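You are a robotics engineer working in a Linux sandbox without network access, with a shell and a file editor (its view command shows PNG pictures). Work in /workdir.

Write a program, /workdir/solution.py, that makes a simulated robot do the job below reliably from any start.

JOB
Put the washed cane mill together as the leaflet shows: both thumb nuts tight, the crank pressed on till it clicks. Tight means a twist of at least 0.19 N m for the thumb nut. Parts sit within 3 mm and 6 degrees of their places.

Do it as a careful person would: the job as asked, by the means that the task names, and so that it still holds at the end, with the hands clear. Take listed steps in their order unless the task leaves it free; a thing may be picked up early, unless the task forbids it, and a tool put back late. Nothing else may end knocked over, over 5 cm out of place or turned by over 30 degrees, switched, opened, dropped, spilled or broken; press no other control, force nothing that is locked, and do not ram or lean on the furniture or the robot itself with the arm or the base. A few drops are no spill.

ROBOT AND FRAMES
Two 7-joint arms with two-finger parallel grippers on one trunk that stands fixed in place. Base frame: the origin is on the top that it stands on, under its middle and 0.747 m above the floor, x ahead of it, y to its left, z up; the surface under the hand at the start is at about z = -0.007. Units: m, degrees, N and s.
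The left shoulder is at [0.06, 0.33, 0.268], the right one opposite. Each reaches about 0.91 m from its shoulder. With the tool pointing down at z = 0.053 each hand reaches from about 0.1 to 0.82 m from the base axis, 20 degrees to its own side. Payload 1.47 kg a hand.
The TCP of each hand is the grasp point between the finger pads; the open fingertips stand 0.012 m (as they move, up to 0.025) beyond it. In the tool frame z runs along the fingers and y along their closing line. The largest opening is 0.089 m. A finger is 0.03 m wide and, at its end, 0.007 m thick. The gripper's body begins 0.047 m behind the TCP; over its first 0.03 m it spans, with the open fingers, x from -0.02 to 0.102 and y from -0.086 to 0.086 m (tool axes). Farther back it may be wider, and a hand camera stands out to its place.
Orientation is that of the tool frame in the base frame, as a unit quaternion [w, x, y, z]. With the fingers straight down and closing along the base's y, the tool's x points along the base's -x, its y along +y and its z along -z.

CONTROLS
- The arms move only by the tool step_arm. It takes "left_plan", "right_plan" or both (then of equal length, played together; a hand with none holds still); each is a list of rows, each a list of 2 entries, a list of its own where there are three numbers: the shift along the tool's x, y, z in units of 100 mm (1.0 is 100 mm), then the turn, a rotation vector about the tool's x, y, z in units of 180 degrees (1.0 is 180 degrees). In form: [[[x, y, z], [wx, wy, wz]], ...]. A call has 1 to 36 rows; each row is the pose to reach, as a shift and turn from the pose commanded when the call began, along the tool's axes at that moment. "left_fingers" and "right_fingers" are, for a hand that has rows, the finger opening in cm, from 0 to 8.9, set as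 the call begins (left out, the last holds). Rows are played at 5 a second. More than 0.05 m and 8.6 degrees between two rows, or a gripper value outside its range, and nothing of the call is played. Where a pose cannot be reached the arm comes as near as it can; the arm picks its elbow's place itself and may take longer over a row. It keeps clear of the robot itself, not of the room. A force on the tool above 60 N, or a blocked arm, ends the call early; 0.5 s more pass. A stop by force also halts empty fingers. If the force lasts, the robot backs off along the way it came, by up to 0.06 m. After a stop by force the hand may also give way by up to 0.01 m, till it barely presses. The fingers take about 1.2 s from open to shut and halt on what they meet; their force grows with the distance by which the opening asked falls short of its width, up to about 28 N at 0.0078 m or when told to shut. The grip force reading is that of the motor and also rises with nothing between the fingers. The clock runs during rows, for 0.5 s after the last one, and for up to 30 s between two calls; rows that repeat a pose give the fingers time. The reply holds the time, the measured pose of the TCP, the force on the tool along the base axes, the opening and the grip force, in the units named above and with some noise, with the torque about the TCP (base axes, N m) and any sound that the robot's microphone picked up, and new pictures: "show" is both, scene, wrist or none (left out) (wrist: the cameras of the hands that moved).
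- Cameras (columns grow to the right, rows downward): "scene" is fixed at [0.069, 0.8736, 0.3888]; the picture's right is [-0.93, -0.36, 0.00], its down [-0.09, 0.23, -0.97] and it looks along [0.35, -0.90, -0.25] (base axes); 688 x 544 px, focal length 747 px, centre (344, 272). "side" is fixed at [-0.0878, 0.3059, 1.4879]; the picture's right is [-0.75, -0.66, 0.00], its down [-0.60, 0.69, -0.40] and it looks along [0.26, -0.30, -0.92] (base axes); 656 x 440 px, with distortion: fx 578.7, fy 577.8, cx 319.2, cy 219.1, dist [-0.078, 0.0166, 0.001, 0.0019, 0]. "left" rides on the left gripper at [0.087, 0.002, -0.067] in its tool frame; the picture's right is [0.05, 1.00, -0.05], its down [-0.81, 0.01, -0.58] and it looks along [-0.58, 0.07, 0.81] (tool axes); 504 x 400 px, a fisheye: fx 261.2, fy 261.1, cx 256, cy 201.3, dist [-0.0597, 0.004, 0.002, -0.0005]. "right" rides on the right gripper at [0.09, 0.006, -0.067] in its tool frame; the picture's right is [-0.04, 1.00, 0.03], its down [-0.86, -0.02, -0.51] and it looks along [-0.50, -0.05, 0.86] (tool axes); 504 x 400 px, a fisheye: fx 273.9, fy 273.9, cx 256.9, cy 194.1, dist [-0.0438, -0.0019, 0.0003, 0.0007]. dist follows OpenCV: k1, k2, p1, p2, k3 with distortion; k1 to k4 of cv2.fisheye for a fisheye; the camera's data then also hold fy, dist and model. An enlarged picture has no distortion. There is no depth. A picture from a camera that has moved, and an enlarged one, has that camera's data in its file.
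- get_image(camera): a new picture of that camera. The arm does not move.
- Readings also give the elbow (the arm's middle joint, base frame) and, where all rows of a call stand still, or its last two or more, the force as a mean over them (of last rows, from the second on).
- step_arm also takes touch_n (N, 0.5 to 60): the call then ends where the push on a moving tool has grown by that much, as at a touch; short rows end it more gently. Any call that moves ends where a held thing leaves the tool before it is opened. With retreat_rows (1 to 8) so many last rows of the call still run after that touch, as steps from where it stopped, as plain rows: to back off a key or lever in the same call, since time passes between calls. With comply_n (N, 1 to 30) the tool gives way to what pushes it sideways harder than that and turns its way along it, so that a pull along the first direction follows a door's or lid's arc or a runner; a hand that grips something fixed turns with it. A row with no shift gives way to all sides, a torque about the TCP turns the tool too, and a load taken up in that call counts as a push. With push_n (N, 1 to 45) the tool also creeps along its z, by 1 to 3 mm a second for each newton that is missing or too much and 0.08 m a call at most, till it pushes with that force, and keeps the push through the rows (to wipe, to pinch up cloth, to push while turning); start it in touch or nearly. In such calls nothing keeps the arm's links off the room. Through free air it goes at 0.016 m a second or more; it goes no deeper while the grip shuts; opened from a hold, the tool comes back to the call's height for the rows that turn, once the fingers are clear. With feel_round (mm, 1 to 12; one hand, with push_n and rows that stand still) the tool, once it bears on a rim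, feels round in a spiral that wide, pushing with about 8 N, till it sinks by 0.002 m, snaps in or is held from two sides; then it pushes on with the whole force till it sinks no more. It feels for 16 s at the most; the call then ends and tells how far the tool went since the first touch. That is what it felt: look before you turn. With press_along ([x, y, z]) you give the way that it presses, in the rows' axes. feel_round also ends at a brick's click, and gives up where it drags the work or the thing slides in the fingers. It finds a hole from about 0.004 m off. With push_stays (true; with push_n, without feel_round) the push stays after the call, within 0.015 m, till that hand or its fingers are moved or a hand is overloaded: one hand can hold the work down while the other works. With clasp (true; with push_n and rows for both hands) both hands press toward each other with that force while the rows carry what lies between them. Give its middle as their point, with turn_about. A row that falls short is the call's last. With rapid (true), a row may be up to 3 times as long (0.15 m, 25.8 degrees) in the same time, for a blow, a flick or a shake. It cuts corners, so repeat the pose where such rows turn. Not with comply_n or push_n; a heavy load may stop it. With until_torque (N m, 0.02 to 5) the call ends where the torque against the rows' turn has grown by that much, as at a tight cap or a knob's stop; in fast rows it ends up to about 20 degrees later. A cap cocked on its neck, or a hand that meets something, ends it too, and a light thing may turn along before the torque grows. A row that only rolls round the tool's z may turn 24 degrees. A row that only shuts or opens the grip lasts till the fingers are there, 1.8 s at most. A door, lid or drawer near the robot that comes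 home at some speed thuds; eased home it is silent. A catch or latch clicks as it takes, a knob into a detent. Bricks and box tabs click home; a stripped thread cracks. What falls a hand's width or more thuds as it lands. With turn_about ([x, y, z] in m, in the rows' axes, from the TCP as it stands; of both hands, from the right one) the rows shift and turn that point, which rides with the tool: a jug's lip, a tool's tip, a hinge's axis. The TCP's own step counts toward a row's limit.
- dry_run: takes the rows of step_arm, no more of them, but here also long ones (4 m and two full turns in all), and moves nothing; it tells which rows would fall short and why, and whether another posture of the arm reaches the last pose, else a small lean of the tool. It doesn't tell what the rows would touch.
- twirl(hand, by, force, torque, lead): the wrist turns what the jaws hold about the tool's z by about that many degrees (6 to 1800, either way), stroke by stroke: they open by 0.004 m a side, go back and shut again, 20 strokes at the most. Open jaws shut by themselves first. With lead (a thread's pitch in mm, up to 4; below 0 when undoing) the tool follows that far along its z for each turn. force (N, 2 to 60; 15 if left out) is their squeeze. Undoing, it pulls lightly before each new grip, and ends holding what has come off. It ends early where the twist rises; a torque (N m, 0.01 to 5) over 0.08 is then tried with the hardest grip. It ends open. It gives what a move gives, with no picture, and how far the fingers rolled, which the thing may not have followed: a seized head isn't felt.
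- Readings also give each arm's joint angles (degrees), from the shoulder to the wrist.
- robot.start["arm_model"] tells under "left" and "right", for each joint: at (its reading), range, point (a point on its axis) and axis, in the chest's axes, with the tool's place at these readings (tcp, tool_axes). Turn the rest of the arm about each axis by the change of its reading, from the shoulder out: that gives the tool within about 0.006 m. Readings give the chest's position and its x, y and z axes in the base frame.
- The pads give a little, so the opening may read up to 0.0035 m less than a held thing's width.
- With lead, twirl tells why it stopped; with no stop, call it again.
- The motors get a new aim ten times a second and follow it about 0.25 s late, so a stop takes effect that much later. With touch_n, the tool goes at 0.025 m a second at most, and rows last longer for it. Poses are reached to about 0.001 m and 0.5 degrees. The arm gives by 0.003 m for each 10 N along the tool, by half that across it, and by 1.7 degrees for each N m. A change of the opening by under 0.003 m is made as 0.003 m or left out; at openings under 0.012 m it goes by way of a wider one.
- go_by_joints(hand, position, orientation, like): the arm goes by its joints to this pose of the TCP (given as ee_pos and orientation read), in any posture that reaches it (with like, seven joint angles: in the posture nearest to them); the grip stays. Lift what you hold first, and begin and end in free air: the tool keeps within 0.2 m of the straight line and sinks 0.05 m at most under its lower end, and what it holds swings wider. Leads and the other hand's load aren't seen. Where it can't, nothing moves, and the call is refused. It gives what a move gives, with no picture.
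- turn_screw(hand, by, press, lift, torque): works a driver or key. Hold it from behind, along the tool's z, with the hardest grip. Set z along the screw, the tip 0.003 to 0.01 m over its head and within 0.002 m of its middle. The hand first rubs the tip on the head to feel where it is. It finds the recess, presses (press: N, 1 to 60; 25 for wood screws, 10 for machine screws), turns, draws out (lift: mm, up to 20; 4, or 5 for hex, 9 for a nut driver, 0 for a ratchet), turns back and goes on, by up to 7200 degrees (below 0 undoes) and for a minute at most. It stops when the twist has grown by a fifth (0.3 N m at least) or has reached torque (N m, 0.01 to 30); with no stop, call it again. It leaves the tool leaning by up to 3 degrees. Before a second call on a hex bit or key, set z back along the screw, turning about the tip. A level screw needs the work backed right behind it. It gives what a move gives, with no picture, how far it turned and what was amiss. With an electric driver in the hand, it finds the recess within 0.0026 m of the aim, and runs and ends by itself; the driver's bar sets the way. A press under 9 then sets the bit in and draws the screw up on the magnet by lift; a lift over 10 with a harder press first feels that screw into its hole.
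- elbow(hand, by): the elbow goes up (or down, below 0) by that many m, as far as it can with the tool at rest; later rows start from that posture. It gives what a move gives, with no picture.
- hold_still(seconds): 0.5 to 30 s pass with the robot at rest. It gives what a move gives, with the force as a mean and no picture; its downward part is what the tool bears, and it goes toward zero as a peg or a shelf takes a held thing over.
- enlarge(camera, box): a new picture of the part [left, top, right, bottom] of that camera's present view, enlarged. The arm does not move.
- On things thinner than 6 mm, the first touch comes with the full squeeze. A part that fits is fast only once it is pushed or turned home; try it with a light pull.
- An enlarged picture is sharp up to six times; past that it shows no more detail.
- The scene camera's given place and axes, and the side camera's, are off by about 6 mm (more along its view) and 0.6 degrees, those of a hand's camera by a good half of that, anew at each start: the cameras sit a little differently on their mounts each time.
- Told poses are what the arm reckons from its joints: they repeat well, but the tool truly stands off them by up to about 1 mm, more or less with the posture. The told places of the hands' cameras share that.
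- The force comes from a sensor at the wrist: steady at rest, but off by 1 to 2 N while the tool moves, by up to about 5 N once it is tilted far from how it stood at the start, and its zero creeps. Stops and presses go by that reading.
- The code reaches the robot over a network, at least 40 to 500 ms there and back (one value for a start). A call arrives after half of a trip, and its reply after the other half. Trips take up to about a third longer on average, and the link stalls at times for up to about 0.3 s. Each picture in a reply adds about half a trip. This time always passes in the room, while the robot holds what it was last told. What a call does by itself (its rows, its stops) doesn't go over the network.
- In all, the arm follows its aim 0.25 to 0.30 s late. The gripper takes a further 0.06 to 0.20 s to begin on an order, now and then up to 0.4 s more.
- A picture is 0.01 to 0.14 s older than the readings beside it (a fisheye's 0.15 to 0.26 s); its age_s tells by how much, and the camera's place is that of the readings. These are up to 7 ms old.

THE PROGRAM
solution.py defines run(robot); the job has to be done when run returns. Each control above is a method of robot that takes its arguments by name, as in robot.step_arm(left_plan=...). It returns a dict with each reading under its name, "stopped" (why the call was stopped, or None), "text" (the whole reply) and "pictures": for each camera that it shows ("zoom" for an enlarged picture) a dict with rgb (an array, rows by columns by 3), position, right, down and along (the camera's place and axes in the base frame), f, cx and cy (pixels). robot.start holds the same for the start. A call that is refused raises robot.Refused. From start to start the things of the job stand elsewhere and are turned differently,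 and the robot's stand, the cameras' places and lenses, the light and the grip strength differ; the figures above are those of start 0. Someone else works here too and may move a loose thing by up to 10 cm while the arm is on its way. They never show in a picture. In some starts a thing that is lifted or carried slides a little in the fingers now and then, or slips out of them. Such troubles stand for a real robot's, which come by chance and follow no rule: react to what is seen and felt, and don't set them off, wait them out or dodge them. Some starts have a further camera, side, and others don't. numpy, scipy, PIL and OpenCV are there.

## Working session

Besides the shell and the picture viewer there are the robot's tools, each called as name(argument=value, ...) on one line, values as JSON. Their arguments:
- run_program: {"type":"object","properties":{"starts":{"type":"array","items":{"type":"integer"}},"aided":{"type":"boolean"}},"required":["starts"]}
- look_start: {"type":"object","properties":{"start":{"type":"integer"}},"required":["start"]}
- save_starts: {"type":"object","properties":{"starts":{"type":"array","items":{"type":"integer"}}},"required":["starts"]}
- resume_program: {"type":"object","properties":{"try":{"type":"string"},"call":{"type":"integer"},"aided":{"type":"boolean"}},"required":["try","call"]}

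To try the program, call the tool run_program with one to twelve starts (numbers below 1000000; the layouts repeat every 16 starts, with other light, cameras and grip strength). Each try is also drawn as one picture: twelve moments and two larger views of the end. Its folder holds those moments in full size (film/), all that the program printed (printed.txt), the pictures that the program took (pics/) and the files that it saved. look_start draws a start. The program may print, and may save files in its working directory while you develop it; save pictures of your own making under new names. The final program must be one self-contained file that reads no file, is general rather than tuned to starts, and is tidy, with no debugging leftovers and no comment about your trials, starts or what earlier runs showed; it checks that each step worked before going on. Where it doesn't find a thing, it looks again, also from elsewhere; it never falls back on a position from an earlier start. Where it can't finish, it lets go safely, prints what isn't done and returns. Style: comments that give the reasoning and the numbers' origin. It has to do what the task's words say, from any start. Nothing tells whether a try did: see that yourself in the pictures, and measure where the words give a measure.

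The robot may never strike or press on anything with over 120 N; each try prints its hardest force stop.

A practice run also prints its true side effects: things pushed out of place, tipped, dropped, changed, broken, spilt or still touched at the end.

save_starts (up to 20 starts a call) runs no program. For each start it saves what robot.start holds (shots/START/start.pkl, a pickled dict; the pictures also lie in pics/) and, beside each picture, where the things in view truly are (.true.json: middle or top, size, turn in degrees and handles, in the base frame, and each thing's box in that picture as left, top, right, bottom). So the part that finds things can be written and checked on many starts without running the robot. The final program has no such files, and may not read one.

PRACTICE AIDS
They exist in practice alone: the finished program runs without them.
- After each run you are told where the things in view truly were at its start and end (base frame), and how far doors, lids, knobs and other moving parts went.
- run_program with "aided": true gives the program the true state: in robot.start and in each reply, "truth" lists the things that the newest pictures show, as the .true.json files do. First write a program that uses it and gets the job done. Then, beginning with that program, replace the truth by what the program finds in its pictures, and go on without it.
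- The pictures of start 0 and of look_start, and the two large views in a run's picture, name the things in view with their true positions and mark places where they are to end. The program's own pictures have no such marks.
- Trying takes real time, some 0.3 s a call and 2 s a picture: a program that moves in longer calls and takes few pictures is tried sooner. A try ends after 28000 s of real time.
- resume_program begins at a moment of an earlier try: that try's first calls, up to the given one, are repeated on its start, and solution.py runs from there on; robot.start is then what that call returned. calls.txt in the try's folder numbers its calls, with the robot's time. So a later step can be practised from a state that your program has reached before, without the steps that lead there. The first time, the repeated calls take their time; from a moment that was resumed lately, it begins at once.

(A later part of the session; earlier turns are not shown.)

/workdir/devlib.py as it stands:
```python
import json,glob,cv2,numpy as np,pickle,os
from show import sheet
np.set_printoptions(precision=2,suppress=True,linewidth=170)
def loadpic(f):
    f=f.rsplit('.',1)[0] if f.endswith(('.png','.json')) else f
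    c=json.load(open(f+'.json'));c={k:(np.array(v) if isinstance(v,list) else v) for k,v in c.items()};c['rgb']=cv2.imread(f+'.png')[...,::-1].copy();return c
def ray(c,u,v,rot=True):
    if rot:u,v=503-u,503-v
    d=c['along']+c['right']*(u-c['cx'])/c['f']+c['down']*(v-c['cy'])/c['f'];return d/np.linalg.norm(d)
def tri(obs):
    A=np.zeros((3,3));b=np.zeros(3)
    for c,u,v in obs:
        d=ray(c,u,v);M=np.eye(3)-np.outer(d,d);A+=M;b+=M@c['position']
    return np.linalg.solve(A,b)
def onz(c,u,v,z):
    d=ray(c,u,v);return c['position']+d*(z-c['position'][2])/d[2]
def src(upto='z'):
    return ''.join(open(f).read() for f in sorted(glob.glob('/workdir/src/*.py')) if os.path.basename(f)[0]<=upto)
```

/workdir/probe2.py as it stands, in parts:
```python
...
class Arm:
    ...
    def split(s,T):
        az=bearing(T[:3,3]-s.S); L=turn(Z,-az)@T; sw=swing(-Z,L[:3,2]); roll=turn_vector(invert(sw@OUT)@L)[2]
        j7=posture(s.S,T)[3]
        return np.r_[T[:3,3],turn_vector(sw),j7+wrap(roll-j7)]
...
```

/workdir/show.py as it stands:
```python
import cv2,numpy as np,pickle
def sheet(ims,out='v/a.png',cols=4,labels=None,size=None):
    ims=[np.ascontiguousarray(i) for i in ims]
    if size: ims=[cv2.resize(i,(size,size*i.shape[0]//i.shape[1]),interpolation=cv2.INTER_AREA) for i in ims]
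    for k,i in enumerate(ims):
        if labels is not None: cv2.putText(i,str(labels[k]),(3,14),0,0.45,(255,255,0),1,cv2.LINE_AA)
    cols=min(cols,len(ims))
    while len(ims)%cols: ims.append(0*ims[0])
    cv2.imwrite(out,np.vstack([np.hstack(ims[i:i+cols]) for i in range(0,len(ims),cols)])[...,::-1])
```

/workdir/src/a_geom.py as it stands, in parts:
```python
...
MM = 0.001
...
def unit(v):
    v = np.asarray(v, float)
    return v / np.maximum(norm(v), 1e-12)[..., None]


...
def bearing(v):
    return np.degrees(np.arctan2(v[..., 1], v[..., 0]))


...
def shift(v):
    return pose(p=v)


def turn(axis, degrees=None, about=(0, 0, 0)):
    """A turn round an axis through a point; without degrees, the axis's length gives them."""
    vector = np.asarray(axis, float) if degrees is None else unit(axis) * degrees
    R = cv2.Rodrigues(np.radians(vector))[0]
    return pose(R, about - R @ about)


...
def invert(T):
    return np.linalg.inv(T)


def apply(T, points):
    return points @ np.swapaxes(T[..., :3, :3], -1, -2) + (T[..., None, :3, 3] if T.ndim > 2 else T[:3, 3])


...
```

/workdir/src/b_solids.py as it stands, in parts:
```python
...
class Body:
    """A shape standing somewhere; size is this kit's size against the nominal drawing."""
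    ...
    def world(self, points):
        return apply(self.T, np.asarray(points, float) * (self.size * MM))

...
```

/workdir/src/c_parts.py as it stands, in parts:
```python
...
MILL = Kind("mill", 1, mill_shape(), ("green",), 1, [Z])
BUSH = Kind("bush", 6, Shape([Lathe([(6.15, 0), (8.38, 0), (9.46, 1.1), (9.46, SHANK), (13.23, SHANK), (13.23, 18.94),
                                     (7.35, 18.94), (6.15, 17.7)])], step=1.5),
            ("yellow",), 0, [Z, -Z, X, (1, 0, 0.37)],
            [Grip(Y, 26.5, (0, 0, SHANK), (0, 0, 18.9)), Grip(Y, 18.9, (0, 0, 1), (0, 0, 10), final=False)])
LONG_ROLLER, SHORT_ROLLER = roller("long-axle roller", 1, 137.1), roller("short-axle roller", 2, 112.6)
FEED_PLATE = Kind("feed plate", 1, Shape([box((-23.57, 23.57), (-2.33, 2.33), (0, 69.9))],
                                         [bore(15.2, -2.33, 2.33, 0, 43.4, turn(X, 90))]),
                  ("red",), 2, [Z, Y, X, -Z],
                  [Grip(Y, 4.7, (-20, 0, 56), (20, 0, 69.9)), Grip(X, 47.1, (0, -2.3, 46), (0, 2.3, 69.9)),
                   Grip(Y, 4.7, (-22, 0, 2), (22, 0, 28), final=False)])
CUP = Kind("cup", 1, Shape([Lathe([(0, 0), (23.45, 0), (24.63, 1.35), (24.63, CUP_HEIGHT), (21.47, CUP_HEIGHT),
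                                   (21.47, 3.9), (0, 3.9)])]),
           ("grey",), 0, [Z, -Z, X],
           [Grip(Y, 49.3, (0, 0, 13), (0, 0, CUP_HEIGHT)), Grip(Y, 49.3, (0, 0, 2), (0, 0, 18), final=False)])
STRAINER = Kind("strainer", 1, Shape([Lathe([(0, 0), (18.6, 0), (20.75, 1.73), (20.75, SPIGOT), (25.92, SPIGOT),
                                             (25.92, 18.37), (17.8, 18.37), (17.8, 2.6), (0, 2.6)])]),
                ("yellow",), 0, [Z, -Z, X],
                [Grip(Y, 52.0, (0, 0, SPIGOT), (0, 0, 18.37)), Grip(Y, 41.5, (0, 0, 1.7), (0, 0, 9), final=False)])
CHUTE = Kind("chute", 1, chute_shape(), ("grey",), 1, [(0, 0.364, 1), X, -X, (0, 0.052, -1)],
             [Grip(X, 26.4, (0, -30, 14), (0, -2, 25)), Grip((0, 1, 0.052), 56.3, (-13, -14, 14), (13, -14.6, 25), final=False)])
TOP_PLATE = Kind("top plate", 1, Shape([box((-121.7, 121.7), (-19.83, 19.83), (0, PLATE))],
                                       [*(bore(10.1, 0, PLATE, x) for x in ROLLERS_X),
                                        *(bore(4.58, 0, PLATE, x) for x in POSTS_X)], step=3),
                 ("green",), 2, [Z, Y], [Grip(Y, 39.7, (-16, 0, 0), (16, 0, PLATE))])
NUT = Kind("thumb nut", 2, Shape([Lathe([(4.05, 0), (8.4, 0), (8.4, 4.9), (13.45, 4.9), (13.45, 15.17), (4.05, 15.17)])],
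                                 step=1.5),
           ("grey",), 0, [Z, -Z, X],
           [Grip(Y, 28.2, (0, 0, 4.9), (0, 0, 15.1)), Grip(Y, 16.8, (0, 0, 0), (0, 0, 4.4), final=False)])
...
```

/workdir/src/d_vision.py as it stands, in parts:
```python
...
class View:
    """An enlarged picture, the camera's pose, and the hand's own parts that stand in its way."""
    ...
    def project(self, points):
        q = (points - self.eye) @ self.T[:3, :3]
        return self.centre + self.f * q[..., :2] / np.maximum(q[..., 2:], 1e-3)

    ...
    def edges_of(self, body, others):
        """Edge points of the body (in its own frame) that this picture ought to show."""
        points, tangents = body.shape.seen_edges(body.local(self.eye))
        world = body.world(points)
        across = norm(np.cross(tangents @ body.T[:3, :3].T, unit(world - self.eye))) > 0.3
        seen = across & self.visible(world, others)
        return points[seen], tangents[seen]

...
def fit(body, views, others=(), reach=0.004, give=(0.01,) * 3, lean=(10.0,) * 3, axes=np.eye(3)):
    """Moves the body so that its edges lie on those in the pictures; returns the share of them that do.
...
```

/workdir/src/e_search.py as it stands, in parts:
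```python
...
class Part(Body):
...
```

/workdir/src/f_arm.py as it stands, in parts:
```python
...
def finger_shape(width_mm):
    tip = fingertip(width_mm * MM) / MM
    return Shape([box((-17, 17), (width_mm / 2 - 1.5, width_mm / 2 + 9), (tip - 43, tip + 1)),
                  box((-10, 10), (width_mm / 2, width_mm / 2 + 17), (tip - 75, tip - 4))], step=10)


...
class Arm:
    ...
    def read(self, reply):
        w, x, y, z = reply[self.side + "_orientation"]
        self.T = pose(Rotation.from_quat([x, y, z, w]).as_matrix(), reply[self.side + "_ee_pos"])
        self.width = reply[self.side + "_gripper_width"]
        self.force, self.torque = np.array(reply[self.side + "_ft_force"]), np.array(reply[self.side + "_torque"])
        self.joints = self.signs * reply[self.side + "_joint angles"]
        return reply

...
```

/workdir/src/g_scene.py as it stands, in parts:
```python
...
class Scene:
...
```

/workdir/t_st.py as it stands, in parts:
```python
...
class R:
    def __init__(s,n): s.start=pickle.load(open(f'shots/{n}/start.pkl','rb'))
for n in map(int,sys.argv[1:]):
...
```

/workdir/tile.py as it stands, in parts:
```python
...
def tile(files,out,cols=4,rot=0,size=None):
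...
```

run_program(starts=[1,2,3,4,5,7,8,9,27,12,13,14], aided=true)

```text
start 1: the program ran to its end; ended at 125 s after 100 calls; force stops 0; side effects: none; picture: runs/016_start1/film.png
truly, at the start (base frame, m): short-axle roller middle [0.089, 0.13, 0.053], turned 12.0 degrees; long-axle roller middle [0.219, 0.014, 0.075], turned -109.0 degrees; short-axle roller middle [0.289, 0.553, 0.053], turned -75.0 degrees; flanged bush middle [0.191, 0.316, 0.006], turned 132.0 degrees; flanged bush middle [0.547, 0.375, 0.006], turned 175.0 degrees; flanged bush middle [0.42, 0.178, 0.006], turned -106.0 degrees; flanged bush middle [0.236, 0.309, 0.006], turned -1.0 degrees; flanged bush middle [0.547, 0.487, 0.006], turned -101.0 degrees; flanged bush middle [0.513, 0.005, 0.006], turned -169.0 degrees; mill top plate middle [0.236, -0.216, 0.017], turned -100.0 degrees; feed plate middle [0.368, -0.256, 0.037], turned -91.0 degrees; juice chute middle [0.319, -0.145, 0.011], turned -81.0 degrees; tasting cup middle [0.105, -0.15, 0.012], turned -45.0 degrees; juice strainer middle [0.434, -0.3, 0.01], turned 173.0 degrees; thumb nut middle [0.229, 0.18, 0.004], turned 131.0 degrees; thumb nut middle [0.3, -0.39, 0.004], turned 163.0 degrees
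truly, at the end (base frame, m): short-axle roller middle [0.089, 0.13, 0.053], turned 12.0 degrees; long-axle roller middle [0.219, 0.014, 0.075], turned -109.0 degrees; short-axle roller middle [0.289, 0.553, 0.053], turned -75.0 degrees; flanged bush middle [0.191, 0.316, 0.006], turned 132.0 degrees; flanged bush middle [0.547, 0.375, 0.006], turned 175.0 degrees; flanged bush middle [0.42, 0.178, 0.006], turned -106.0 degrees; flanged bush middle [0.236, 0.309, 0.006], turned -1.0 degrees; flanged bush middle [0.547, 0.487, 0.006], turned -101.0 degrees; flanged bush middle [0.513, 0.005, 0.006], turned -169.0 degrees; mill top plate middle [0.236, -0.216, 0.017], turned -100.0 degrees; feed plate middle [0.368, -0.256, 0.037], turned -91.0 degrees; juice chute middle [0.319, -0.145, 0.011], turned -81.0 degrees; tasting cup middle [0.105, -0.15, 0.012], turned -45.0 degrees; juice strainer middle [0.434, -0.3, 0.01], turned 173.0 degrees; thumb nut middle [0.229, 0.18, 0.004], turned 131.0 degrees; thumb nut middle [0.3, -0.39, 0.004], turned 163.0 degrees

start 2: the program ran to its end; ended at 151 s after 106 calls; force stops 0; side effects: none; picture: runs/016_start2/film.png
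truly, at the start (base frame, m): short-axle roller middle [0.458, 0.131, 0.054], turned 17.0 degrees; long-axle roller middle [0.145, 0.492, 0.066], turned 164.0 degrees; short-axle roller middle [0.426, 0.671, 0.025], turned -174.0 degrees; flanged bush middle [0.53, 0.291, 0.007], turned 176.0 degrees; flanged bush middle [0.571, 0.348, 0.007], turned 29.0 degrees; flanged bush middle [0.321, 0.394, 0.013], turned -143.0 degrees; flanged bush middle [0.452, 0.28, 0.007], turned 107.0 degrees; flanged bush middle [0.493, 0.345, 0.007], turned 115.0 degrees; flanged bush middle [0.195, 0.17, 0.007], turned -81.0 degrees; mill top plate middle [0.273, -0.123, 0.018], turned -85.0 degrees; feed plate middle [0.377, -0.21, 0.038], turned -76.0 degrees; juice chute middle [0.182, -0.109, 0.006], turned 123.0 degrees; tasting cup middle [0.459, -0.39, 0.013], turned 72.0 degrees; juice strainer middle [0.347, -0.366, 0.006], turned -2.0 degrees; thumb nut middle [0.381, 0.048, 0.006], turned 158.0 degrees; thumb nut middle [0.431, 0.205, 0.005], turned 84.0 degrees
truly, at the end (base frame, m): short-axle roller middle [0.458, 0.131, 0.054], turned 17.0 degrees; long-axle roller middle [0.145, 0.492, 0.066], turned 164.0 degrees; short-axle roller middle [0.426, 0.671, 0.025], turned -174.0 degrees; flanged bush middle [0.53, 0.291, 0.007], turned 176.0 degrees; flanged bush middle [0.571, 0.348, 0.007], turned 29.0 degrees; flanged bush middle [0.321, 0.394, 0.013], turned -143.0 degrees; flanged bush middle [0.452, 0.28, 0.007], turned 107.0 degrees; flanged bush middle [0.493, 0.345, 0.007], turned 115.0 degrees; flanged bush middle [0.195, 0.17, 0.007], turned -81.0 degrees; mill top plate middle [0.273, -0.123, 0.018], turned -85.0 degrees; feed plate middle [0.377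, -0.21, 0.038], turned -76.0 degrees; juice chute middle [0.182, -0.109, 0.006], turned 123.0 degrees; tasting cup middle [0.459, -0.39, 0.013], turned 72.0 degrees; juice strainer middle [0.347, -0.366, 0.006], turned -2.0 degrees; thumb nut middle [0.381, 0.048, 0.006], turned 158.0 degrees; thumb nut middle [0.431, 0.205, 0.005], turned 84.0 degrees

start 3: the program ran to its end; ended at 164 s after 101 calls; force stops 0; side effects: none; picture: runs/016_start3/film.png
truly, at the start (base frame, m): short-axle roller middle [0.547, 0.215, 0.052], turned -10.0 degrees; long-axle roller middle [0.239, 0.037, 0.067], turned 90.0 degrees; short-axle roller middle [0.447, 0.437, 0.052], turned -29.0 degrees; flanged bush middle [0.164, 0.49, 0.005], turned -30.0 degrees; flanged bush middle [0.525, 0.328, 0.005], turned -123.0 degrees; flanged bush middle [0.266, 0.11, 0.005], turned 33.0 degrees; flanged bush middle [0.358, 0.564, 0.005], turned 12.0 degrees; flanged bush middle [0.24, 0.221, 0.005], turned -148.0 degrees; flanged bush middle [0.169, 0.411, 0.005], turned 164.0 degrees; mill top plate middle [0.286, -0.186, 0.016], turned -85.0 degrees; feed plate middle [0.421, -0.269, 0.036], turned -92.0 degrees; juice chute middle [0.451, 0.037, 0.005], turned -139.0 degrees; tasting cup middle [0.531, 0.111, 0.011], turned 140.0 degrees; juice strainer middle [0.356, -0.295, 0.01], turned -104.0 degrees; thumb nut middle [0.108, -0.148, 0.003], turned 172.0 degrees; thumb nut middle [0.484, -0.146, 0.003], turned -8.0 degrees
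truly, at the end (base frame, m): short-axle roller middle [0.547, 0.215, 0.052], turned -10.0 degrees; long-axle roller middle [0.239, 0.037, 0.067], turned 90.0 degrees; short-axle roller middle [0.447, 0.437, 0.052], turned -29.0 degrees; flanged bush middle [0.164, 0.49, 0.005], turned -30.0 degrees; flanged bush middle [0.525, 0.328, 0.005], turned -123.0 degrees; flanged bush middle [0.266, 0.11, 0.005], turned 33.0 degrees; flanged bush middle [0.358, 0.564, 0.005], turned 12.0 degrees; flanged bush middle [0.24, 0.221, 0.005], turned -148.0 degrees; flanged bush middle [0.169, 0.411, 0.005], turned 164.0 degrees; mill top plate middle [0.286, -0.186, 0.016], turned -85.0 degrees; feed plate middle [0.421, -0.269, 0.036], turned -92.0 degrees; juice chute middle [0.451, 0.037, 0.005], turned -139.0 degrees; tasting cup middle [0.531, 0.111, 0.011], turned 140.0 degrees; juice strainer middle [0.356, -0.295, 0.01], turned -104.0 degrees; thumb nut middle [0.108, -0.148, 0.003], turned 172.0 degrees; thumb nut middle [0.484, -0.146, 0.003], turned -8.0 degrees

start 4: the program ran to its end; ended at 177 s after 106 calls; force stops 0; side effects: none; picture: runs/016_start4/film.png
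truly, at the start (base frame, m): short-axle roller middle [0.301, 0.263, 0.049], turned -180.0 degrees; long-axle roller middle [0.181, 0.257, 0.061], turned 127.0 degrees; short-axle roller middle [0.532, 0.645, 0.049], turned -122.0 degrees; flanged bush middle [0.627, 0.253, 0.001], turned 54.0 degrees; flanged bush middle [0.546, 0.292, 0.001], turned 71.0 degrees; flanged bush middle [0.48, 0.201, 0.001], turned 176.0 degrees; flanged bush middle [0.247, 0.52, 0.001], turned -90.0 degrees; flanged bush middle [0.3, 0.653, 0.001], turned -4.0 degrees; flanged bush middle [0.343, 0.452, 0.007], turned -30.0 degrees; mill top plate middle [0.208, -0.101, 0.013], turned -89.0 degrees; feed plate middle [0.376, -0.193, 0.033], turned -99.0 degrees; juice chute middle [0.439, 0.072, 0.001], turned -168.0 degrees; tasting cup middle [0.292, -0.109, 0.013], turned 96.0 degrees; juice strainer middle [0.228, -0.354, 0.001], turned 160.0 degrees; thumb nut middle [0.469, 0.127, -0.001], turned 80.0 degrees; thumb nut middle [0.373, -0.373, -0.001], turned 176.0 degrees
truly, at the end (base frame, m): short-axle roller middle [0.301, 0.263, 0.049], turned -180.0 degrees; long-axle roller middle [0.181, 0.257, 0.061], turned 127.0 degrees; short-axle roller middle [0.532, 0.645, 0.049], turned -122.0 degrees; flanged bush middle [0.627, 0.253, 0.001], turned 54.0 degrees; flanged bush middle [0.546, 0.292, 0.001], turned 71.0 degrees; flanged bush middle [0.48, 0.201, 0.001], turned 176.0 degrees; flanged bush middle [0.247, 0.52, 0.001], turned -90.0 degrees; flanged bush middle [0.3, 0.653, 0.001], turned -4.0 degrees; flanged bush middle [0.343, 0.452, 0.007], turned -30.0 degrees; mill top plate middle [0.208, -0.101, 0.013], turned -89.0 degrees; feed plate middle [0.376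, -0.193, 0.033], turned -99.0 degrees; juice chute middle [0.439, 0.072, 0.001], turned -168.0 degrees; tasting cup middle [0.292, -0.109, 0.013], turned 96.0 degrees; juice strainer middle [0.228, -0.354, 0.001], turned 160.0 degrees; thumb nut middle [0.469, 0.127, -0.001], turned 80.0 degrees; thumb nut middle [0.373, -0.373, -0.001], turned 176.0 degrees

start 5: the program ran to its end; ended at 144 s after 102 calls; force stops 0; side effects: none; picture: runs/016_start5/film.png
truly, at the start (base frame, m): short-axle roller middle [0.487, -0.039, 0.049], turned 24.0 degrees; long-axle roller middle [0.111, 0.202, 0.062], turned 25.0 degrees; short-axle roller middle [0.461, 0.068, 0.049], turned 90.0 degrees; flanged bush middle [0.578, 0.008, 0.0], turned 73.0 degrees; flanged bush middle [0.35, 0.18, 0.006], turned -63.0 degrees; flanged bush middle [0.508, 0.291, 0.004], turned 73.0 degrees; flanged bush middle [0.535, 0.365, 0.0], turned -76.0 degrees; flanged bush middle [0.448, 0.368, 0.0], turned -162.0 degrees; flanged bush middle [0.185, 0.008, 0.0], turned 96.0 degrees; mill top plate middle [0.242, -0.338, 0.012], turned -96.0 degrees; feed plate middle [0.361, -0.427, 0.033], turned -100.0 degrees; juice chute middle [0.364, -0.61, 0.0], turned 154.0 degrees; tasting cup middle [0.108, -0.114, 0.006], turned 51.0 degrees; juice strainer middle [0.2, -0.536, 0.0], turned -62.0 degrees; thumb nut middle [0.046, -0.184, -0.002], turned 147.0 degrees; thumb nut middle [0.322, -0.379, 0.004], turned 153.0 degrees
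truly, at the end (base frame, m): short-axle roller middle [0.487, -0.039, 0.049], turned 24.0 degrees; long-axle roller middle [0.111, 0.202, 0.062], turned 25.0 degrees; short-axle roller middle [0.461, 0.068, 0.049], turned 90.0 degrees; flanged bush middle [0.578, 0.008, 0.0], turned 73.0 degrees; flanged bush middle [0.35, 0.18, 0.006], turned -63.0 degrees; flanged bush middle [0.508, 0.291, 0.004], turned 73.0 degrees; flanged bush middle [0.535, 0.365, 0.0], turned -76.0 degrees; flanged bush middle [0.448, 0.368, 0.0], turned -162.0 degrees; flanged bush middle [0.185, 0.008, 0.0], turned 96.0 degrees; mill top plate middle [0.242, -0.338, 0.012], turned -96.0 degrees; feed plate middle [0.361, -0.427, 0.033], turned -100.0 degrees; juice chute middle [0.364, -0.61, 0.0], turned 154.0 degrees; tasting cup middle [0.108, -0.114, 0.006], turned 51.0 degrees; juice strainer middle [0.2, -0.536, 0.0], turned -62.0 degrees; thumb nut middle [0.046, -0.184, -0.002], turned 147.0 degrees; thumb nut middle [0.322, -0.379, 0.004], turned 153.0 degrees

start 7: the program ran to its end; ended at 153 s after 104 calls; force stops 0; side effects: none; picture: runs/016_start7/film.png
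truly, at the start (base frame, m): short-axle roller middle [0.427, 0.397, 0.054], turned 168.0 degrees; long-axle roller middle [0.196, 0.067, 0.065], turned 28.0 degrees; short-axle roller middle [0.081, 0.449, 0.054], turned 19.0 degrees; flanged bush middle [0.107, 0.202, 0.008], turned -47.0 degrees; flanged bush middle [0.483, 0.215, 0.008], turned -132.0 degrees; flanged bush middle [0.353, 0.094, 0.008], turned -144.0 degrees; flanged bush middle [0.5, 0.12, 0.008], turned 164.0 degrees; flanged bush middle [0.207, 0.14, 0.008], turned 4.0 degrees; flanged bush middle [0.289, 0.235, 0.013], turned 102.0 degrees; mill top plate middle [0.193, -0.287, 0.019], turned -99.0 degrees; feed plate middle [0.311, -0.358, 0.038], turned -97.0 degrees; juice chute middle [0.267, -0.31, 0.013], turned 69.0 degrees; tasting cup middle [0.315, -0.23, 0.019], turned 161.0 degrees; juice strainer middle [0.379, -0.38, 0.01], turned -150.0 degrees; thumb nut middle [0.174, -0.126, 0.006], turned 65.0 degrees; thumb nut middle [0.117, 0.021, 0.006], turned -19.0 degrees
truly, at the end (base frame, m): short-axle roller middle [0.427, 0.397, 0.054], turned 168.0 degrees; long-axle roller middle [0.196, 0.067, 0.065], turned 28.0 degrees; short-axle roller middle [0.081, 0.449, 0.054], turned 19.0 degrees; flanged bush middle [0.107, 0.202, 0.008], turned -47.0 degrees; flanged bush middle [0.483, 0.215, 0.008], turned -132.0 degrees; flanged bush middle [0.353, 0.094, 0.008], turned -144.0 degrees; flanged bush middle [0.5, 0.12, 0.008], turned 164.0 degrees; flanged bush middle [0.207, 0.14, 0.008], turned 4.0 degrees; flanged bush middle [0.289, 0.235, 0.013], turned 102.0 degrees; mill top plate middle [0.193, -0.287, 0.019], turned -99.0 degrees; feed plate middle [0.311,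 -0.358, 0.038], turned -97.0 degrees; juice chute middle [0.267, -0.31, 0.013], turned 69.0 degrees; tasting cup middle [0.315, -0.23, 0.019], turned 161.0 degrees; juice strainer middle [0.379, -0.38, 0.01], turned -150.0 degrees; thumb nut middle [0.174, -0.126, 0.006], turned 65.0 degrees; thumb nut middle [0.117, 0.021, 0.006], turned -19.0 degrees

start 8: the program ran to its end; ended at 166 s after 106 calls; force stops 0; side effects: none; picture: runs/016_start8/film.png
truly, at the start (base frame, m): short-axle roller middle [0.483, 0.014, 0.055], turned 46.0 degrees; long-axle roller middle [0.16, -0.072, 0.068], turned -90.0 degrees; short-axle roller middle [0.493, 0.315, 0.055], turned 85.0 degrees; flanged bush middle [0.279, 0.421, 0.007], turned -149.0 degrees; flanged bush middle [0.26, 0.115, 0.013], turned -95.0 degrees; flanged bush middle [0.527, -0.108, 0.007], turned -129.0 degrees; flanged bush middle [0.094, 0.115, 0.007], turned -69.0 degrees; flanged bush middle [0.235, -0.005, 0.007], turned -173.0 degrees; flanged bush middle [0.27, 0.338, 0.013], turned -136.0 degrees; mill top plate middle [0.282, -0.389, 0.019], turned -102.0 degrees; feed plate middle [0.414, -0.408, 0.039], turned -75.0 degrees; juice chute middle [0.5, -0.213, 0.007], turned 130.0 degrees; tasting cup middle [0.169, -0.352, 0.013], turned 49.0 degrees; juice strainer middle [0.365, -0.442, 0.012], turned -7.0 degrees; thumb nut middle [0.462, -0.105, 0.005], turned -41.0 degrees; thumb nut middle [0.419, -0.563, 0.005], turned 93.0 degrees
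truly, at the end (base frame, m): short-axle roller middle [0.483, 0.014, 0.055], turned 46.0 degrees; long-axle roller middle [0.16, -0.072, 0.068], turned -90.0 degrees; short-axle roller middle [0.493, 0.315, 0.055], turned 85.0 degrees; flanged bush middle [0.279, 0.421, 0.007], turned -149.0 degrees; flanged bush middle [0.26, 0.115, 0.013], turned -95.0 degrees; flanged bush middle [0.527, -0.108, 0.007], turned -129.0 degrees; flanged bush middle [0.094, 0.115, 0.007], turned -69.0 degrees; flanged bush middle [0.235, -0.005, 0.007], turned -173.0 degrees; flanged bush middle [0.27, 0.338, 0.013], turned -136.0 degrees; mill top plate middle [0.282, -0.389, 0.019], turned -102.0 degrees; feed plate middle [0.414, -0.408, 0.039], turned -75.0 degrees; juice chute middle [0.5, -0.213, 0.007], turned 130.0 degrees; tasting cup middle [0.169, -0.352, 0.013], turned 49.0 degrees; juice strainer middle [0.365, -0.442, 0.012], turned -7.0 degrees; thumb nut middle [0.462, -0.105, 0.005], turned -41.0 degrees; thumb nut middle [0.419, -0.563, 0.005], turned 93.0 degrees

start 9: the program ran to its end; ended at 154 s after 105 calls; force stops 0; side effects: none; picture: runs/016_start9/film.png
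truly, at the start (base frame, m): short-axle roller middle [0.274, 0.461, 0.032], turned 82.0 degrees; long-axle roller middle [0.514, 0.17, 0.068], turned 180.0 degrees; short-axle roller middle [0.296, 0.278, 0.056], turned -93.0 degrees; flanged bush middle [0.203, 0.192, 0.009], turned 8.0 degrees; flanged bush middle [0.115, 0.448, 0.009], turned -73.0 degrees; flanged bush middle [0.218, 0.129, 0.009], turned -96.0 degrees; flanged bush middle [0.231, 0.538, 0.009], turned 170.0 degrees; flanged bush middle [0.366, 0.614, 0.009], turned 173.0 degrees; flanged bush middle [0.194, 0.259, 0.009], turned -7.0 degrees; mill top plate middle [0.251, -0.187, 0.02], turned -93.0 degrees; feed plate middle [0.39, -0.238, 0.04], turned -77.0 degrees; juice chute middle [0.453, -0.25, 0.011], turned -45.0 degrees; tasting cup middle [0.342, -0.426, 0.015], turned 84.0 degrees; juice strainer middle [0.34, -0.138, 0.014], turned 45.0 degrees; thumb nut middle [0.466, -0.392, 0.007], turned -70.0 degrees; thumb nut middle [0.423, 0.001, 0.007], turned -143.0 degrees
truly, at the end (base frame, m): short-axle roller middle [0.274, 0.461, 0.032], turned 82.0 degrees; long-axle roller middle [0.514, 0.17, 0.068], turned 180.0 degrees; short-axle roller middle [0.296, 0.278, 0.056], turned -93.0 degrees; flanged bush middle [0.203, 0.192, 0.009], turned 8.0 degrees; flanged bush middle [0.115, 0.448, 0.009], turned -73.0 degrees; flanged bush middle [0.218, 0.129, 0.009], turned -96.0 degrees; flanged bush middle [0.231, 0.538, 0.009], turned 170.0 degrees; flanged bush middle [0.366, 0.614, 0.009], turned 173.0 degrees; flanged bush middle [0.194, 0.259, 0.009], turned -7.0 degrees; mill top plate middle [0.251, -0.187, 0.02], turned -93.0 degrees; feed plate middle [0.39, -0.238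, 0.04], turned -77.0 degrees; juice chute middle [0.453, -0.25, 0.011], turned -45.0 degrees; tasting cup middle [0.342, -0.426, 0.015], turned 84.0 degrees; juice strainer middle [0.34, -0.138, 0.014], turned 45.0 degrees; thumb nut middle [0.466, -0.392, 0.007], turned -70.0 degrees; thumb nut middle [0.423, 0.001, 0.007], turned -143.0 degrees

start 27: the program ran to its end; ended at 168 s after 103 calls; force stops 0; side effects: none; picture: runs/016_start27/film.png
truly, at the start (base frame, m): short-axle roller middle [0.529, -0.226, 0.058], turned 112.0 degrees; long-axle roller middle [0.366, 0.244, 0.071], turned -142.0 degrees; short-axle roller middle [0.49, 0.146, 0.028], turned -94.0 degrees; flanged bush middle [0.099, 0.076, 0.01], turned -19.0 degrees; flanged bush middle [0.119, -0.238, 0.01], turned 124.0 degrees; flanged bush middle [0.447, -0.088, 0.01], turned -24.0 degrees; flanged bush middle [0.461, 0.031, 0.01], turned -155.0 degrees; flanged bush middle [0.1, 0.003, 0.01], turned 113.0 degrees; flanged bush middle [0.224, -0.042, 0.015], turned -26.0 degrees; mill top plate middle [0.227, -0.506, 0.021], turned -95.0 degrees; feed plate middle [0.357, -0.592, 0.042], turned -94.0 degrees; juice chute middle [0.396, -0.762, 0.009], turned 22.0 degrees; tasting cup middle [0.063, -0.516, 0.015], turned 145.0 degrees; juice strainer middle [0.289, -0.573, 0.015], turned -9.0 degrees; thumb nut middle [0.366, -0.189, 0.009], turned 162.0 degrees; thumb nut middle [0.438, -0.331, 0.008], turned 165.0 degrees
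truly, at the end (base frame, m): short-axle roller middle [0.529, -0.226, 0.058], turned 112.0 degrees; long-axle roller middle [0.366, 0.244, 0.071], turned -142.0 degrees; short-axle roller middle [0.49, 0.146, 0.028], turned -94.0 degrees; flanged bush middle [0.099, 0.076, 0.01], turned -19.0 degrees; flanged bush middle [0.119, -0.238, 0.01], turned 124.0 degrees; flanged bush middle [0.447, -0.088, 0.01], turned -24.0 degrees; flanged bush middle [0.461, 0.031, 0.01], turned -155.0 degrees; flanged bush middle [0.1, 0.003, 0.01], turned 113.0 degrees; flanged bush middle [0.224, -0.042, 0.015], turned -26.0 degrees; mill top plate middle [0.227, -0.506, 0.021], turned -95.0 degrees; feed plate middle [0.357, -0.592, 0.042], turned -94.0 degrees; juice chute middle [0.396, -0.762, 0.009], turned 22.0 degrees; tasting cup middle [0.063, -0.516, 0.015], turned 145.0 degrees; juice strainer middle [0.289, -0.573, 0.015], turned -9.0 degrees; thumb nut middle [0.366, -0.189, 0.009], turned 162.0 degrees; thumb nut middle [0.438, -0.331, 0.008], turned 165.0 degrees

start 12: the program ran to its end; ended at 144 s after 101 calls; force stops 0; side effects: none; picture: runs/016_start12/film.png
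truly, at the start (base frame, m): short-axle roller middle [0.273, 0.267, 0.032], turned -102.0 degrees; long-axle roller middle [0.195, 0.05, 0.068], turned 108.0 degrees; short-axle roller middle [0.539, 0.294, 0.056], turned -80.0 degrees; flanged bush middle [0.327, 0.2, 0.014], turned -4.0 degrees; flanged bush middle [0.422, 0.46, 0.009], turned 41.0 degrees; flanged bush middle [0.16, -0.114, 0.009], turned -158.0 degrees; flanged bush middle [0.224, 0.437, 0.009], turned -54.0 degrees; flanged bush middle [0.293, 0.147, 0.009], turned 36.0 degrees; flanged bush middle [0.517, 0.035, 0.009], turned -44.0 degrees; mill top plate middle [0.262, -0.306, 0.02], turned -91.0 degrees; feed plate middle [0.382, -0.356, 0.04], turned -88.0 degrees; juice chute middle [0.46, -0.297, 0.01], turned -51.0 degrees; tasting cup middle [0.144, -0.216, 0.014], turned 97.0 degrees; juice strainer middle [0.423, -0.535, 0.008], turned -65.0 degrees; thumb nut middle [0.391, -0.259, 0.012], turned 142.0 degrees; thumb nut middle [0.496, -0.182, 0.007], turned 53.0 degrees
truly, at the end (base frame, m): short-axle roller middle [0.273, 0.267, 0.032], turned -102.0 degrees; long-axle roller middle [0.195, 0.05, 0.068], turned 108.0 degrees; short-axle roller middle [0.539, 0.294, 0.056], turned -80.0 degrees; flanged bush middle [0.327, 0.2, 0.014], turned -4.0 degrees; flanged bush middle [0.422, 0.46, 0.009], turned 41.0 degrees; flanged bush middle [0.16, -0.114, 0.009], turned -158.0 degrees; flanged bush middle [0.224, 0.437, 0.009], turned -54.0 degrees; flanged bush middle [0.293, 0.147, 0.009], turned 36.0 degrees; flanged bush middle [0.517, 0.035, 0.009], turned -44.0 degrees; mill top plate middle [0.262, -0.306, 0.02], turned -91.0 degrees; feed plate middle [0.382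, -0.356, 0.04], turned -88.0 degrees; juice chute middle [0.46, -0.297, 0.01], turned -51.0 degrees; tasting cup middle [0.144, -0.216, 0.014], turned 97.0 degrees; juice strainer middle [0.423, -0.535, 0.008], turned -65.0 degrees; thumb nut middle [0.391, -0.259, 0.012], turned 142.0 degrees; thumb nut middle [0.496, -0.182, 0.007], turned 53.0 degrees

start 13: the program ran to its end; ended at 148 s after 99 calls; force stops 0; side effects: none; picture: runs/016_start13/film.png
truly, at the start (base frame, m): short-axle roller middle [0.624, 0.317, 0.053], turned 160.0 degrees; long-axle roller middle [0.164, 0.494, 0.064], turned 104.0 degrees; short-axle roller middle [0.361, 0.594, 0.053], turned 118.0 degrees; flanged bush middle [0.097, 0.164, 0.007], turned 55.0 degrees; flanged bush middle [0.271, 0.265, 0.009], turned 126.0 degrees; flanged bush middle [0.469, 0.157, 0.007], turned 52.0 degrees; flanged bush middle [0.329, 0.336, 0.012], turned -93.0 degrees; flanged bush middle [0.57, 0.513, 0.007], turned -10.0 degrees; flanged bush middle [0.242, 0.199, 0.007], turned 130.0 degrees; mill top plate middle [0.259, -0.222, 0.018], turned -115.0 degrees; feed plate middle [0.433, -0.26, 0.037], turned -105.0 degrees; juice chute middle [0.168, -0.175, 0.006], turned -171.0 degrees; tasting cup middle [0.444, -0.419, 0.012], turned -90.0 degrees; juice strainer middle [0.323, -0.364, 0.009], turned -165.0 degrees; thumb nut middle [0.229, -0.004, 0.005], turned -33.0 degrees; thumb nut middle [0.353, -0.075, 0.007], turned 20.0 degrees
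truly, at the end (base frame, m): short-axle roller middle [0.624, 0.317, 0.053], turned 160.0 degrees; long-axle roller middle [0.164, 0.494, 0.064], turned 104.0 degrees; short-axle roller middle [0.361, 0.594, 0.053], turned 118.0 degrees; flanged bush middle [0.097, 0.164, 0.007], turned 55.0 degrees; flanged bush middle [0.271, 0.265, 0.009], turned 126.0 degrees; flanged bush middle [0.469, 0.157, 0.007], turned 52.0 degrees; flanged bush middle [0.329, 0.336, 0.012], turned -93.0 degrees; flanged bush middle [0.57, 0.513, 0.007], turned -10.0 degrees; flanged bush middle [0.242, 0.199, 0.007], turned 130.0 degrees; mill top plate middle [0.259, -0.222, 0.018], turned -115.0 degrees; feed plate middle [0.433, -0.26, 0.037], turned -105.0 degrees; juice chute middle [0.168, -0.175, 0.006], turned -171.0 degrees; tasting cup middle [0.444, -0.419, 0.012], turned -90.0 degrees; juice strainer middle [0.323, -0.364, 0.009], turned -165.0 degrees; thumb nut middle [0.229, -0.004, 0.005], turned -33.0 degrees; thumb nut middle [0.353, -0.075, 0.007], turned 20.0 degrees

start 14: the program ran to its end; ended at 129 s after 102 calls; force stops 0; side effects: none; picture: runs/016_start14/film.png
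truly, at the start (base frame, m): short-axle roller middle [0.562, -0.005, 0.058], turned -143.0 degrees; long-axle roller middle [0.429, 0.414, 0.07], turned -45.0 degrees; short-axle roller middle [0.462, 0.205, 0.058], turned -88.0 degrees; flanged bush middle [0.141, 0.149, 0.009], turned -129.0 degrees; flanged bush middle [0.275, -0.053, 0.009], turned -139.0 degrees; flanged bush middle [0.213, 0.054, 0.009], turned -6.0 degrees; flanged bush middle [0.167, 0.312, 0.011], turned -61.0 degrees; flanged bush middle [0.42, -0.281, 0.015], turned -178.0 degrees; flanged bush middle [0.195, 0.174, 0.009], turned -8.0 degrees; mill top plate middle [0.316, -0.353, 0.021], turned -84.0 degrees; feed plate middle [0.476, -0.395, 0.042], turned -83.0 degrees; juice chute middle [0.416, -0.346, 0.015], turned -46.0 degrees; tasting cup middle [0.131, -0.189, 0.015], turned -70.0 degrees; juice strainer middle [0.417, -0.566, 0.009], turned -11.0 degrees; thumb nut middle [0.23, 0.244, 0.013], turned 76.0 degrees; thumb nut middle [0.453, -0.128, 0.008], turned 42.0 degrees
truly, at the end (base frame, m): short-axle roller middle [0.562, -0.005, 0.058], turned -143.0 degrees; long-axle roller middle [0.429, 0.414, 0.07], turned -45.0 degrees; short-axle roller middle [0.462, 0.205, 0.058], turned -88.0 degrees; flanged bush middle [0.141, 0.149, 0.009], turned -129.0 degrees; flanged bush middle [0.275, -0.053, 0.009], turned -139.0 degrees; flanged bush middle [0.213, 0.054, 0.009], turned -6.0 degrees; flanged bush middle [0.167, 0.312, 0.011], turned -61.0 degrees; flanged bush middle [0.42, -0.281, 0.015], turned -178.0 degrees; flanged bush middle [0.195, 0.174, 0.009], turned -8.0 degrees; mill top plate middle [0.316, -0.353, 0.021], turned -84.0 degrees; feed plate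 middle [0.476, -0.395, 0.042], turned -83.0 degrees; juice chute middle [0.416, -0.346, 0.015], turned -46.0 degrees; tasting cup middle [0.131, -0.189, 0.015], turned -70.0 degrees; juice strainer middle [0.417, -0.566, 0.009], turned -11.0 degrees; thumb nut middle [0.23, 0.244, 0.013], turned 76.0 degrees; thumb nut middle [0.453, -0.128, 0.008], turned 42.0 degrees
```

```bash
cd /workdir && for d in runs/016_*; do echo $d $(tail -2 $d/log.txt | sed 's/.*rms/rms/' | tr '\n' ' '); done
```

```text
runs/016_start1 rms 0.539 [0.73 0.35 0.72 0.31 0.6 0.37 0.49 0.74 0.56 0.77 0.76 0.41 0.77 1.87 1.65 0.66 0.97 1.61] [124s c100 cpu6] done
runs/016_start12 rms 0.767 [1.33 0.8 0.39 0.67 0.77 0.97 0.29 1.21 1.22 5.82 0.66 0.33 0.41 0.2 0.41 0.55 0.34 0.95] [143s c101 cpu6] done
runs/016_start13 rms 0.24 [0.44 0.87 0.47 0.26 0.31 0.48 0.3 0.4 0.26 0.4 0.4 0.44 0.97 0.27 0.33 0.29 0.38 0.25] [146s c99 cpu6] done
runs/016_start14 rms 0.419 [1.18 0.26 1.96 0.48 0.28 0.86 0.53 0.35 0.56 1.03 0.6 0.3 0.68 0.55 0.25 0.66 0.64 0.44] [129s c102 cpu6] done
runs/016_start2 rms 0.416 [1.34 0.43 0.34 0.56 0.69 0.63 0.67 0.66 0.64 0.29 0.73 0.44 0.7 1. 0.5 0.28 1.25 0.88] [150s c106 cpu6] done
runs/016_start27 rms 0.565 [0.62 0.35 0.69 0.74 0.54 1.35 0.51 3.8 0.67 0.95 0.4 0.51 0.37 0.84 0.81 0.85 0.41 0.92] [166s c103 cpu6] done
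runs/016_start3 rms 0.277 [0.55 0.42 0.38 0.63 0.78 0.25 0.39 0.47 0.3 0.62 0.64 0.53 0.43 0.54 0.51 0.2 0.31 0.56] [162s c101 cpu6] done
runs/016_start4 rms 0.236 [0.42 0.66 0.33 0.38 0.59 0.52 0.22 0.43 0.62 0.47 0.53 0.5 0.18 0.28 0.23 0.28 0.36 0.13] [174s c106 cpu6] done
runs/016_start5 rms 0.279 [0.79 0.62 0.22 0.41 0.72 0.3 0.47 0.66 0.26 0.49 0.59 0.28 0.34 0.25 0.43 0.48 0.72 0.4 ] [143s c102 cpu6] done
runs/016_start7 rms 0.236 [0.24 0.54 0.4 0.27 0.22 0.34 0.53 0.44 0.49 0.68 0.43 0.23 0.37 0.26 0.28 0.34 0.64 0.29] [151s c104 cpu6] done
runs/016_start8 rms 0.461 [0.36 0.34 0.18 0.39 0.48 0.35 0.21 0.57 0.4 0.71 0.9 0.6 0.92 0.84 1.62 0.55 1.19] [164s c106 cpu6] done
runs/016_start9 rms 0.268 [0.19 0.56 0.42 0.6 0.44 0.2 0.22 0.32 0.72 0.4 0.61 0.57 0.31 0.77 0.16 0.27 0.51 0.46] [153s c105 cpu6] done
```

```bash
cd /workdir && export OPENBLAS_NUM_THREADS=1 && cat > ds.py <<'E'
# dev: load a run's views. from ds import *  (execs all of src)
from devlib import *
import sys,time
exec(src())
def log(*a): pass
NAMES={'flanged bush':BUSH,'long-axle roller':LONG_ROLLER,'short-axle roller':SHORT_ROLLER,'feed plate':FEED_PLATE,'tasting cup':CUP,'juice strainer':STRAINER,'juice chute':CHUTE,'mill top plate':TOP_PLATE,'thumb nut':NUT}
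def records(f):
    out=[]
    with open(f,'rb') as h:
        while True:
            try: out.append(pickle.load(h))
            except EOFError: return out
def mkview(d,r,C=None,gains=None):
    rgb=cv2.imread(f"{d}/pics/{r['call']:03d}_zoom.png")[...,::-1].copy()
    v=View(dict(rgb=rgb,f=r['f'],cx=r['cx'],cy=r['cy']),r['C'] if C is None else C,[Body(finger_shape(round(r['w']/MM)),r['T']@turn(Z,a)) for a in(0,180)],r['gains'] if gains is None else gains);v.n=r['n'];v.r=r;return v
def truth(n):
    T={}
    for f in glob.glob(f'shots/{n}/pics/*.true.json'):
        for t in json.load(open(f))['things']:
            if t['name'] in NAMES:T[t['name'],tuple(t['centre'])]=t
    return list(T.values())
class Rob:
    def __init__(s,n): s.start=pickle.load(open(f'shots/{n}/start.pkl','rb'))
SURVEYS={0:'runs/013_start0',**{n:f'runs/016_start{n}' for n in(1,2,3,4,5,7,8,9,27,12,13,14)}}
def survey(n):
    d=SURVEYS[n];c=pickle.load(open(d+'/cal.pkl','rb'));sc=Scene();sc.mill=Part(MILL,c['M'],c['size'])
    return sc,[mkview(d,r) for r in records(d+'/views.pkl') if r['n'] in c['survey']]
def overlay(v,bodies,others=(),col=(255,0,255),im=None):
    im=v.rgb.copy() if im is None else im
    for b in bodies:
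        p,_=v.edges_of(b,[o for o in others if o is not b])
        for u in v.project(b.world(p)): im[int(round(u[1])),int(round(u[0]))]=col
    return im
E
ls runs/016_start1/pics | sed -n 7,14p; python3 -c "
from ds import *
print([r['call'] for r in records('runs/016_start1/views.pkl')][:6])"
```

```text
000_side.json
000_side.png
006_zoom.json
006_zoom.png
007_zoom.json
007_zoom.png
011_zoom.json
011_zoom.png
[5, 6, 9, 12, 15, 18]
```

```bash
cd /workdir && export OPENBLAS_NUM_THREADS=1 && head -12 runs/016_start1/calls.txt | tr '\n' ';'; sed -i "s|rgb=cv2.imread(f\"{d}/pics/{r\['call'\]:03d}_zoom.png\")|rgb=cv2.imread(sorted(glob.glob(d+'/pics/*_zoom.png'),key=lambda f:int(os.path.basename(f).split('_')[0]))[r['n']-1])|" ds.py && cat > t_cal.py <<'E'
from ds import *
marks = np.array([(-100, 0, 150), (100, 0, 150), (-100, -50, 40), (100, 30, 40)])
out={}
for n,d in SURVEYS.items():
    if n==0: continue
    c=pickle.load(open(d+'/cal.pkl','rb'));R=[r for r in records(d+'/views.pkl') if r['n'] not in c['survey']][-18:];S=[]
    for i,r in enumerate(R):
        v=mkview(d,r,r['C']@c['cor'][r['side']]);m=Part(MILL,c['M'],c['size']);fit(m,[v],reach=0.002,give=(.02,)*3,lean=(1,1,2))
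        S.append(dict(side=r['side'],i=i%9,told=r['C'],pts=apply(invert(v.T),m.world(marks))/m.size,sup=m.support,info=m.information,rel=invert(v.T)@m.T,C=v.T,size=m.size))
    out[n]=(c,S)
pickle.dump(out,open('calsight.pkl','wb'))
E
python3 t_cal.py; cat > t_cal2.py <<'E'
from ds import *
marks = np.array([(-100, 0, 150), (100, 0, 150), (-100, -50, 40), (100, 30, 40)])
out=pickle.load(open('calsight.pkl','rb'))
def P(x): return shift(x[:3]*MM)@turn(x[3:6])
def solve(c,S):
    M0=shift(c['M'][:3,3])@turn(Z,bearing(c['M'][:3,0]))
    def res(x):
        M=shift(x[12:15]*MM)@turn(x[15:18],about=M0[:3,3])@M0;s=1+x[18]/100
        e=[apply(q['told']@P(x[:6] if q['side']=='left' else x[6:12]),q['pts']*s)-apply(M,marks*s*MM) for q in S]
        return np.r_[np.ravel(e)/.0005,x[:12]/np.tile([3,3,5,.4,.4,.4],2),x[15:17]/.05,x[18]/3]
    s=least_squares(res,np.zeros(19),loss='soft_l1',f_scale=1.5);return s.x,M0[2,3]*1e3+s.x[14],s.fun[:-15].reshape(-1,4,3)/2
subs=dict(all=range(9),a=(0,1,2,3),b=(0,1,3,4,5),c=(0,1,2,3,4,5,6),d=(2,7,8,0,6))
rows=[]
for n,(c,S) in out.items():
    t=truth(n);L=[max(x['size']) for x in t if x['name']=='mill top plate'][0]/.2434
    z=np.array([x['foot_top_z'][0] for x in t if x['tilt']==0])*1e3;z=z[z<z.min()+1.5].mean()
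    r=[solve(c,[q for q in S if q['i'] in sub and q['sup']>.5]) for sub in subs.values()]
    rows.append([[x[18]-(L-1)*100,zz-z] for x,zz,_ in r])
    print(n,round(L,3),np.array(rows[-1]).T.ravel(),'rms',r[0][2].std().round(2),r[0][0][[2,8]])
print(np.mean(rows,0).T,np.std(rows,0).T)
E
python3 t_cal2.py
```

```text
1 4.0 s go_by_joints;2 7.7 s go_by_joints;3 10.8 s go_by_joints;4 11.8 s hold_still;5 11.9 s enlarge;6 12.2 s enlarge;7 13.9 s go_by_joints;8 15.0 s hold_still;9 15.1 s enlarge;10 18.5 s go_by_joints;11 19.6 s hold_still;12 19.6 s enlarge;1 0.99 [ 0.38  0.36  0.43  0.41  0.34 -0.38 -0.06 -0.41 -0.37 -0.52] rms 0.54 [ 1.98 -1.12]
2 1.007 [ 0.24  0.23  0.34  0.27  0.09 -0.11 -0.86 -0.25 -0.06 -0.34] rms 0.42 [ 0.05 -0.79]
3 0.994 [ 0.22  0.25  0.2   0.21  0.28 -0.41  0.66 -0.38 -0.47 -0.33] rms 0.28 [5.17 4.96]
4 1.015 [ 0.12  0.14  0.05  0.12  0.19 -0.39 -1.19 -0.29 -0.34 -0.63] rms 0.24 [ 3.44 -5.9 ]
5 1.044 [ 0.25  0.2   0.23  0.21  0.24 -0.49  0.74 -0.46 -0.44 -0.2 ] rms 0.28 [ 3.32 -1.97]
7 0.974 [0.58 0.69 0.68 0.65 0.63 0.48 0.71 0.44 0.46 0.66] rms 0.24 [ 9.66 -6.19]
8 1.027 [ 0.22  0.21  0.1   0.2   0.3   0.35 -0.3   0.41  0.42 -0.14] rms 0.49 [3.27 3.57]
9 0.998 [ 0.37  0.38  0.38  0.37  0.35 -0.71 -1.02 -0.78 -0.81 -0.55] rms 0.27 [3.07 4.01]
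27 1.039 [ 0.61  0.68  0.68  0.63  0.59 -0.18 -0.62  0.41  0.07 -0.46] rms 0.51 [0.83 1.01]
12 1.015 [ 0.55  1.54  0.98  0.9   0.78 -0.08 -2.44 -0.19 -0.23  0.18] rms 0.83 [3.   1.78]
13 0.974 [ 0.44  0.48  0.39  0.45  0.54 -0.43 -0.87 -0.45 -0.53 -0.39] rms 0.24 [-3.2   0.14]
14 1.023 [ 0.34  0.32  0.65  0.46  0.23 -0.02  1.07 -0.18  0.01  0.24] rms 0.43 [6.96 7.44]
[[ 0.36  0.46  0.43  0.41  0.38]
 [-0.2  -0.35 -0.18 -0.19 -0.21]] [[0.15 0.37 0.26 0.22 0.2 ]
 [0.33 0.98 0.38 0.37 0.37]]
```

```bash
cd /workdir && export OPENBLAS_NUM_THREADS=1 && cat > t_cal3.py <<'E'
exec(open('t_cal2.py').read().split('subs=')[0])
ims=[];lab=[]
for n in (1,8,12,27):
    c,S=out[n];x,z,e=solve(c,S);d=SURVEYS[n];R=[r for r in records(d+'/views.pkl') if r['n'] not in c['survey']][-18:]
    print(n,'sup',np.array([q['sup'] for q in S]));print('  depth err',np.array([(ee.mean(0)@unit(c['M'][:3,3]-q['C'][:3,3])) for q,ee in zip(S,e)]).round(1))
    k=np.abs(e).max((1,2)).argmax();v=mkview(d,R[k],S[k]['C']);ims.append(overlay(v,[Part(MILL,c['M'],c['size'])]));lab.append((n,k))
sheet(ims,labels=lab)
E
python3 t_cal3.py
```

```text
1 sup [0.81 0.84 0.83 0.8  0.79 0.84 0.69 0.73 0.79 0.83 0.8  0.75 0.79 0.75 0.77 0.79 0.72 0.72]
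  depth err [ 0.6  0.1 -0.6 -0.2 -0.6  0.3  0.4  0.6 -0.7 -0.7  0.4  0.3 -0.3  1.3 -1.4 -0.2 -0.5  1. ]
8 sup [0.84 0.79 0.76 0.72 0.73 0.81 0.76 0.79 0.78 0.83 0.77 0.8  0.79 0.73 0.81 0.78 0.78 0.73]
  depth err [-0.3 -0.2  0.   0.2  0.2  0.1 -0.2  0.1  0.1  0.5 -0.5  0.5 -0.2  0.6 -1.1 -0.  -1.   0.2]
12 sup [0.88 0.81 0.77 0.82 0.88 0.84 0.83 0.84 0.83 0.72 0.74 0.77 0.67 0.74 0.81 0.71 0.77 0.72]
  depth err [-1.1 -0.4 -0.   0.  -0.1  0.8  0.2  0.9  0.  -4.9 -0.4 -0.  -0.3  0.1  0.   0.4  0.1  1.1]
27 sup [0.8  0.71 0.73 0.82 0.88 0.58 0.76 0.8  0.79 0.85 0.86 0.8  0.8  0.74 0.83 0.77 0.74 0.74]
  depth err [ 0.1  0.   0.1  0.2  0.3 -0.7  0.1 -0.3 -0.2 -0.4 -0.2 -0.2  0.2  0.5 -0.4 -0.3 -0.   0.7]
```

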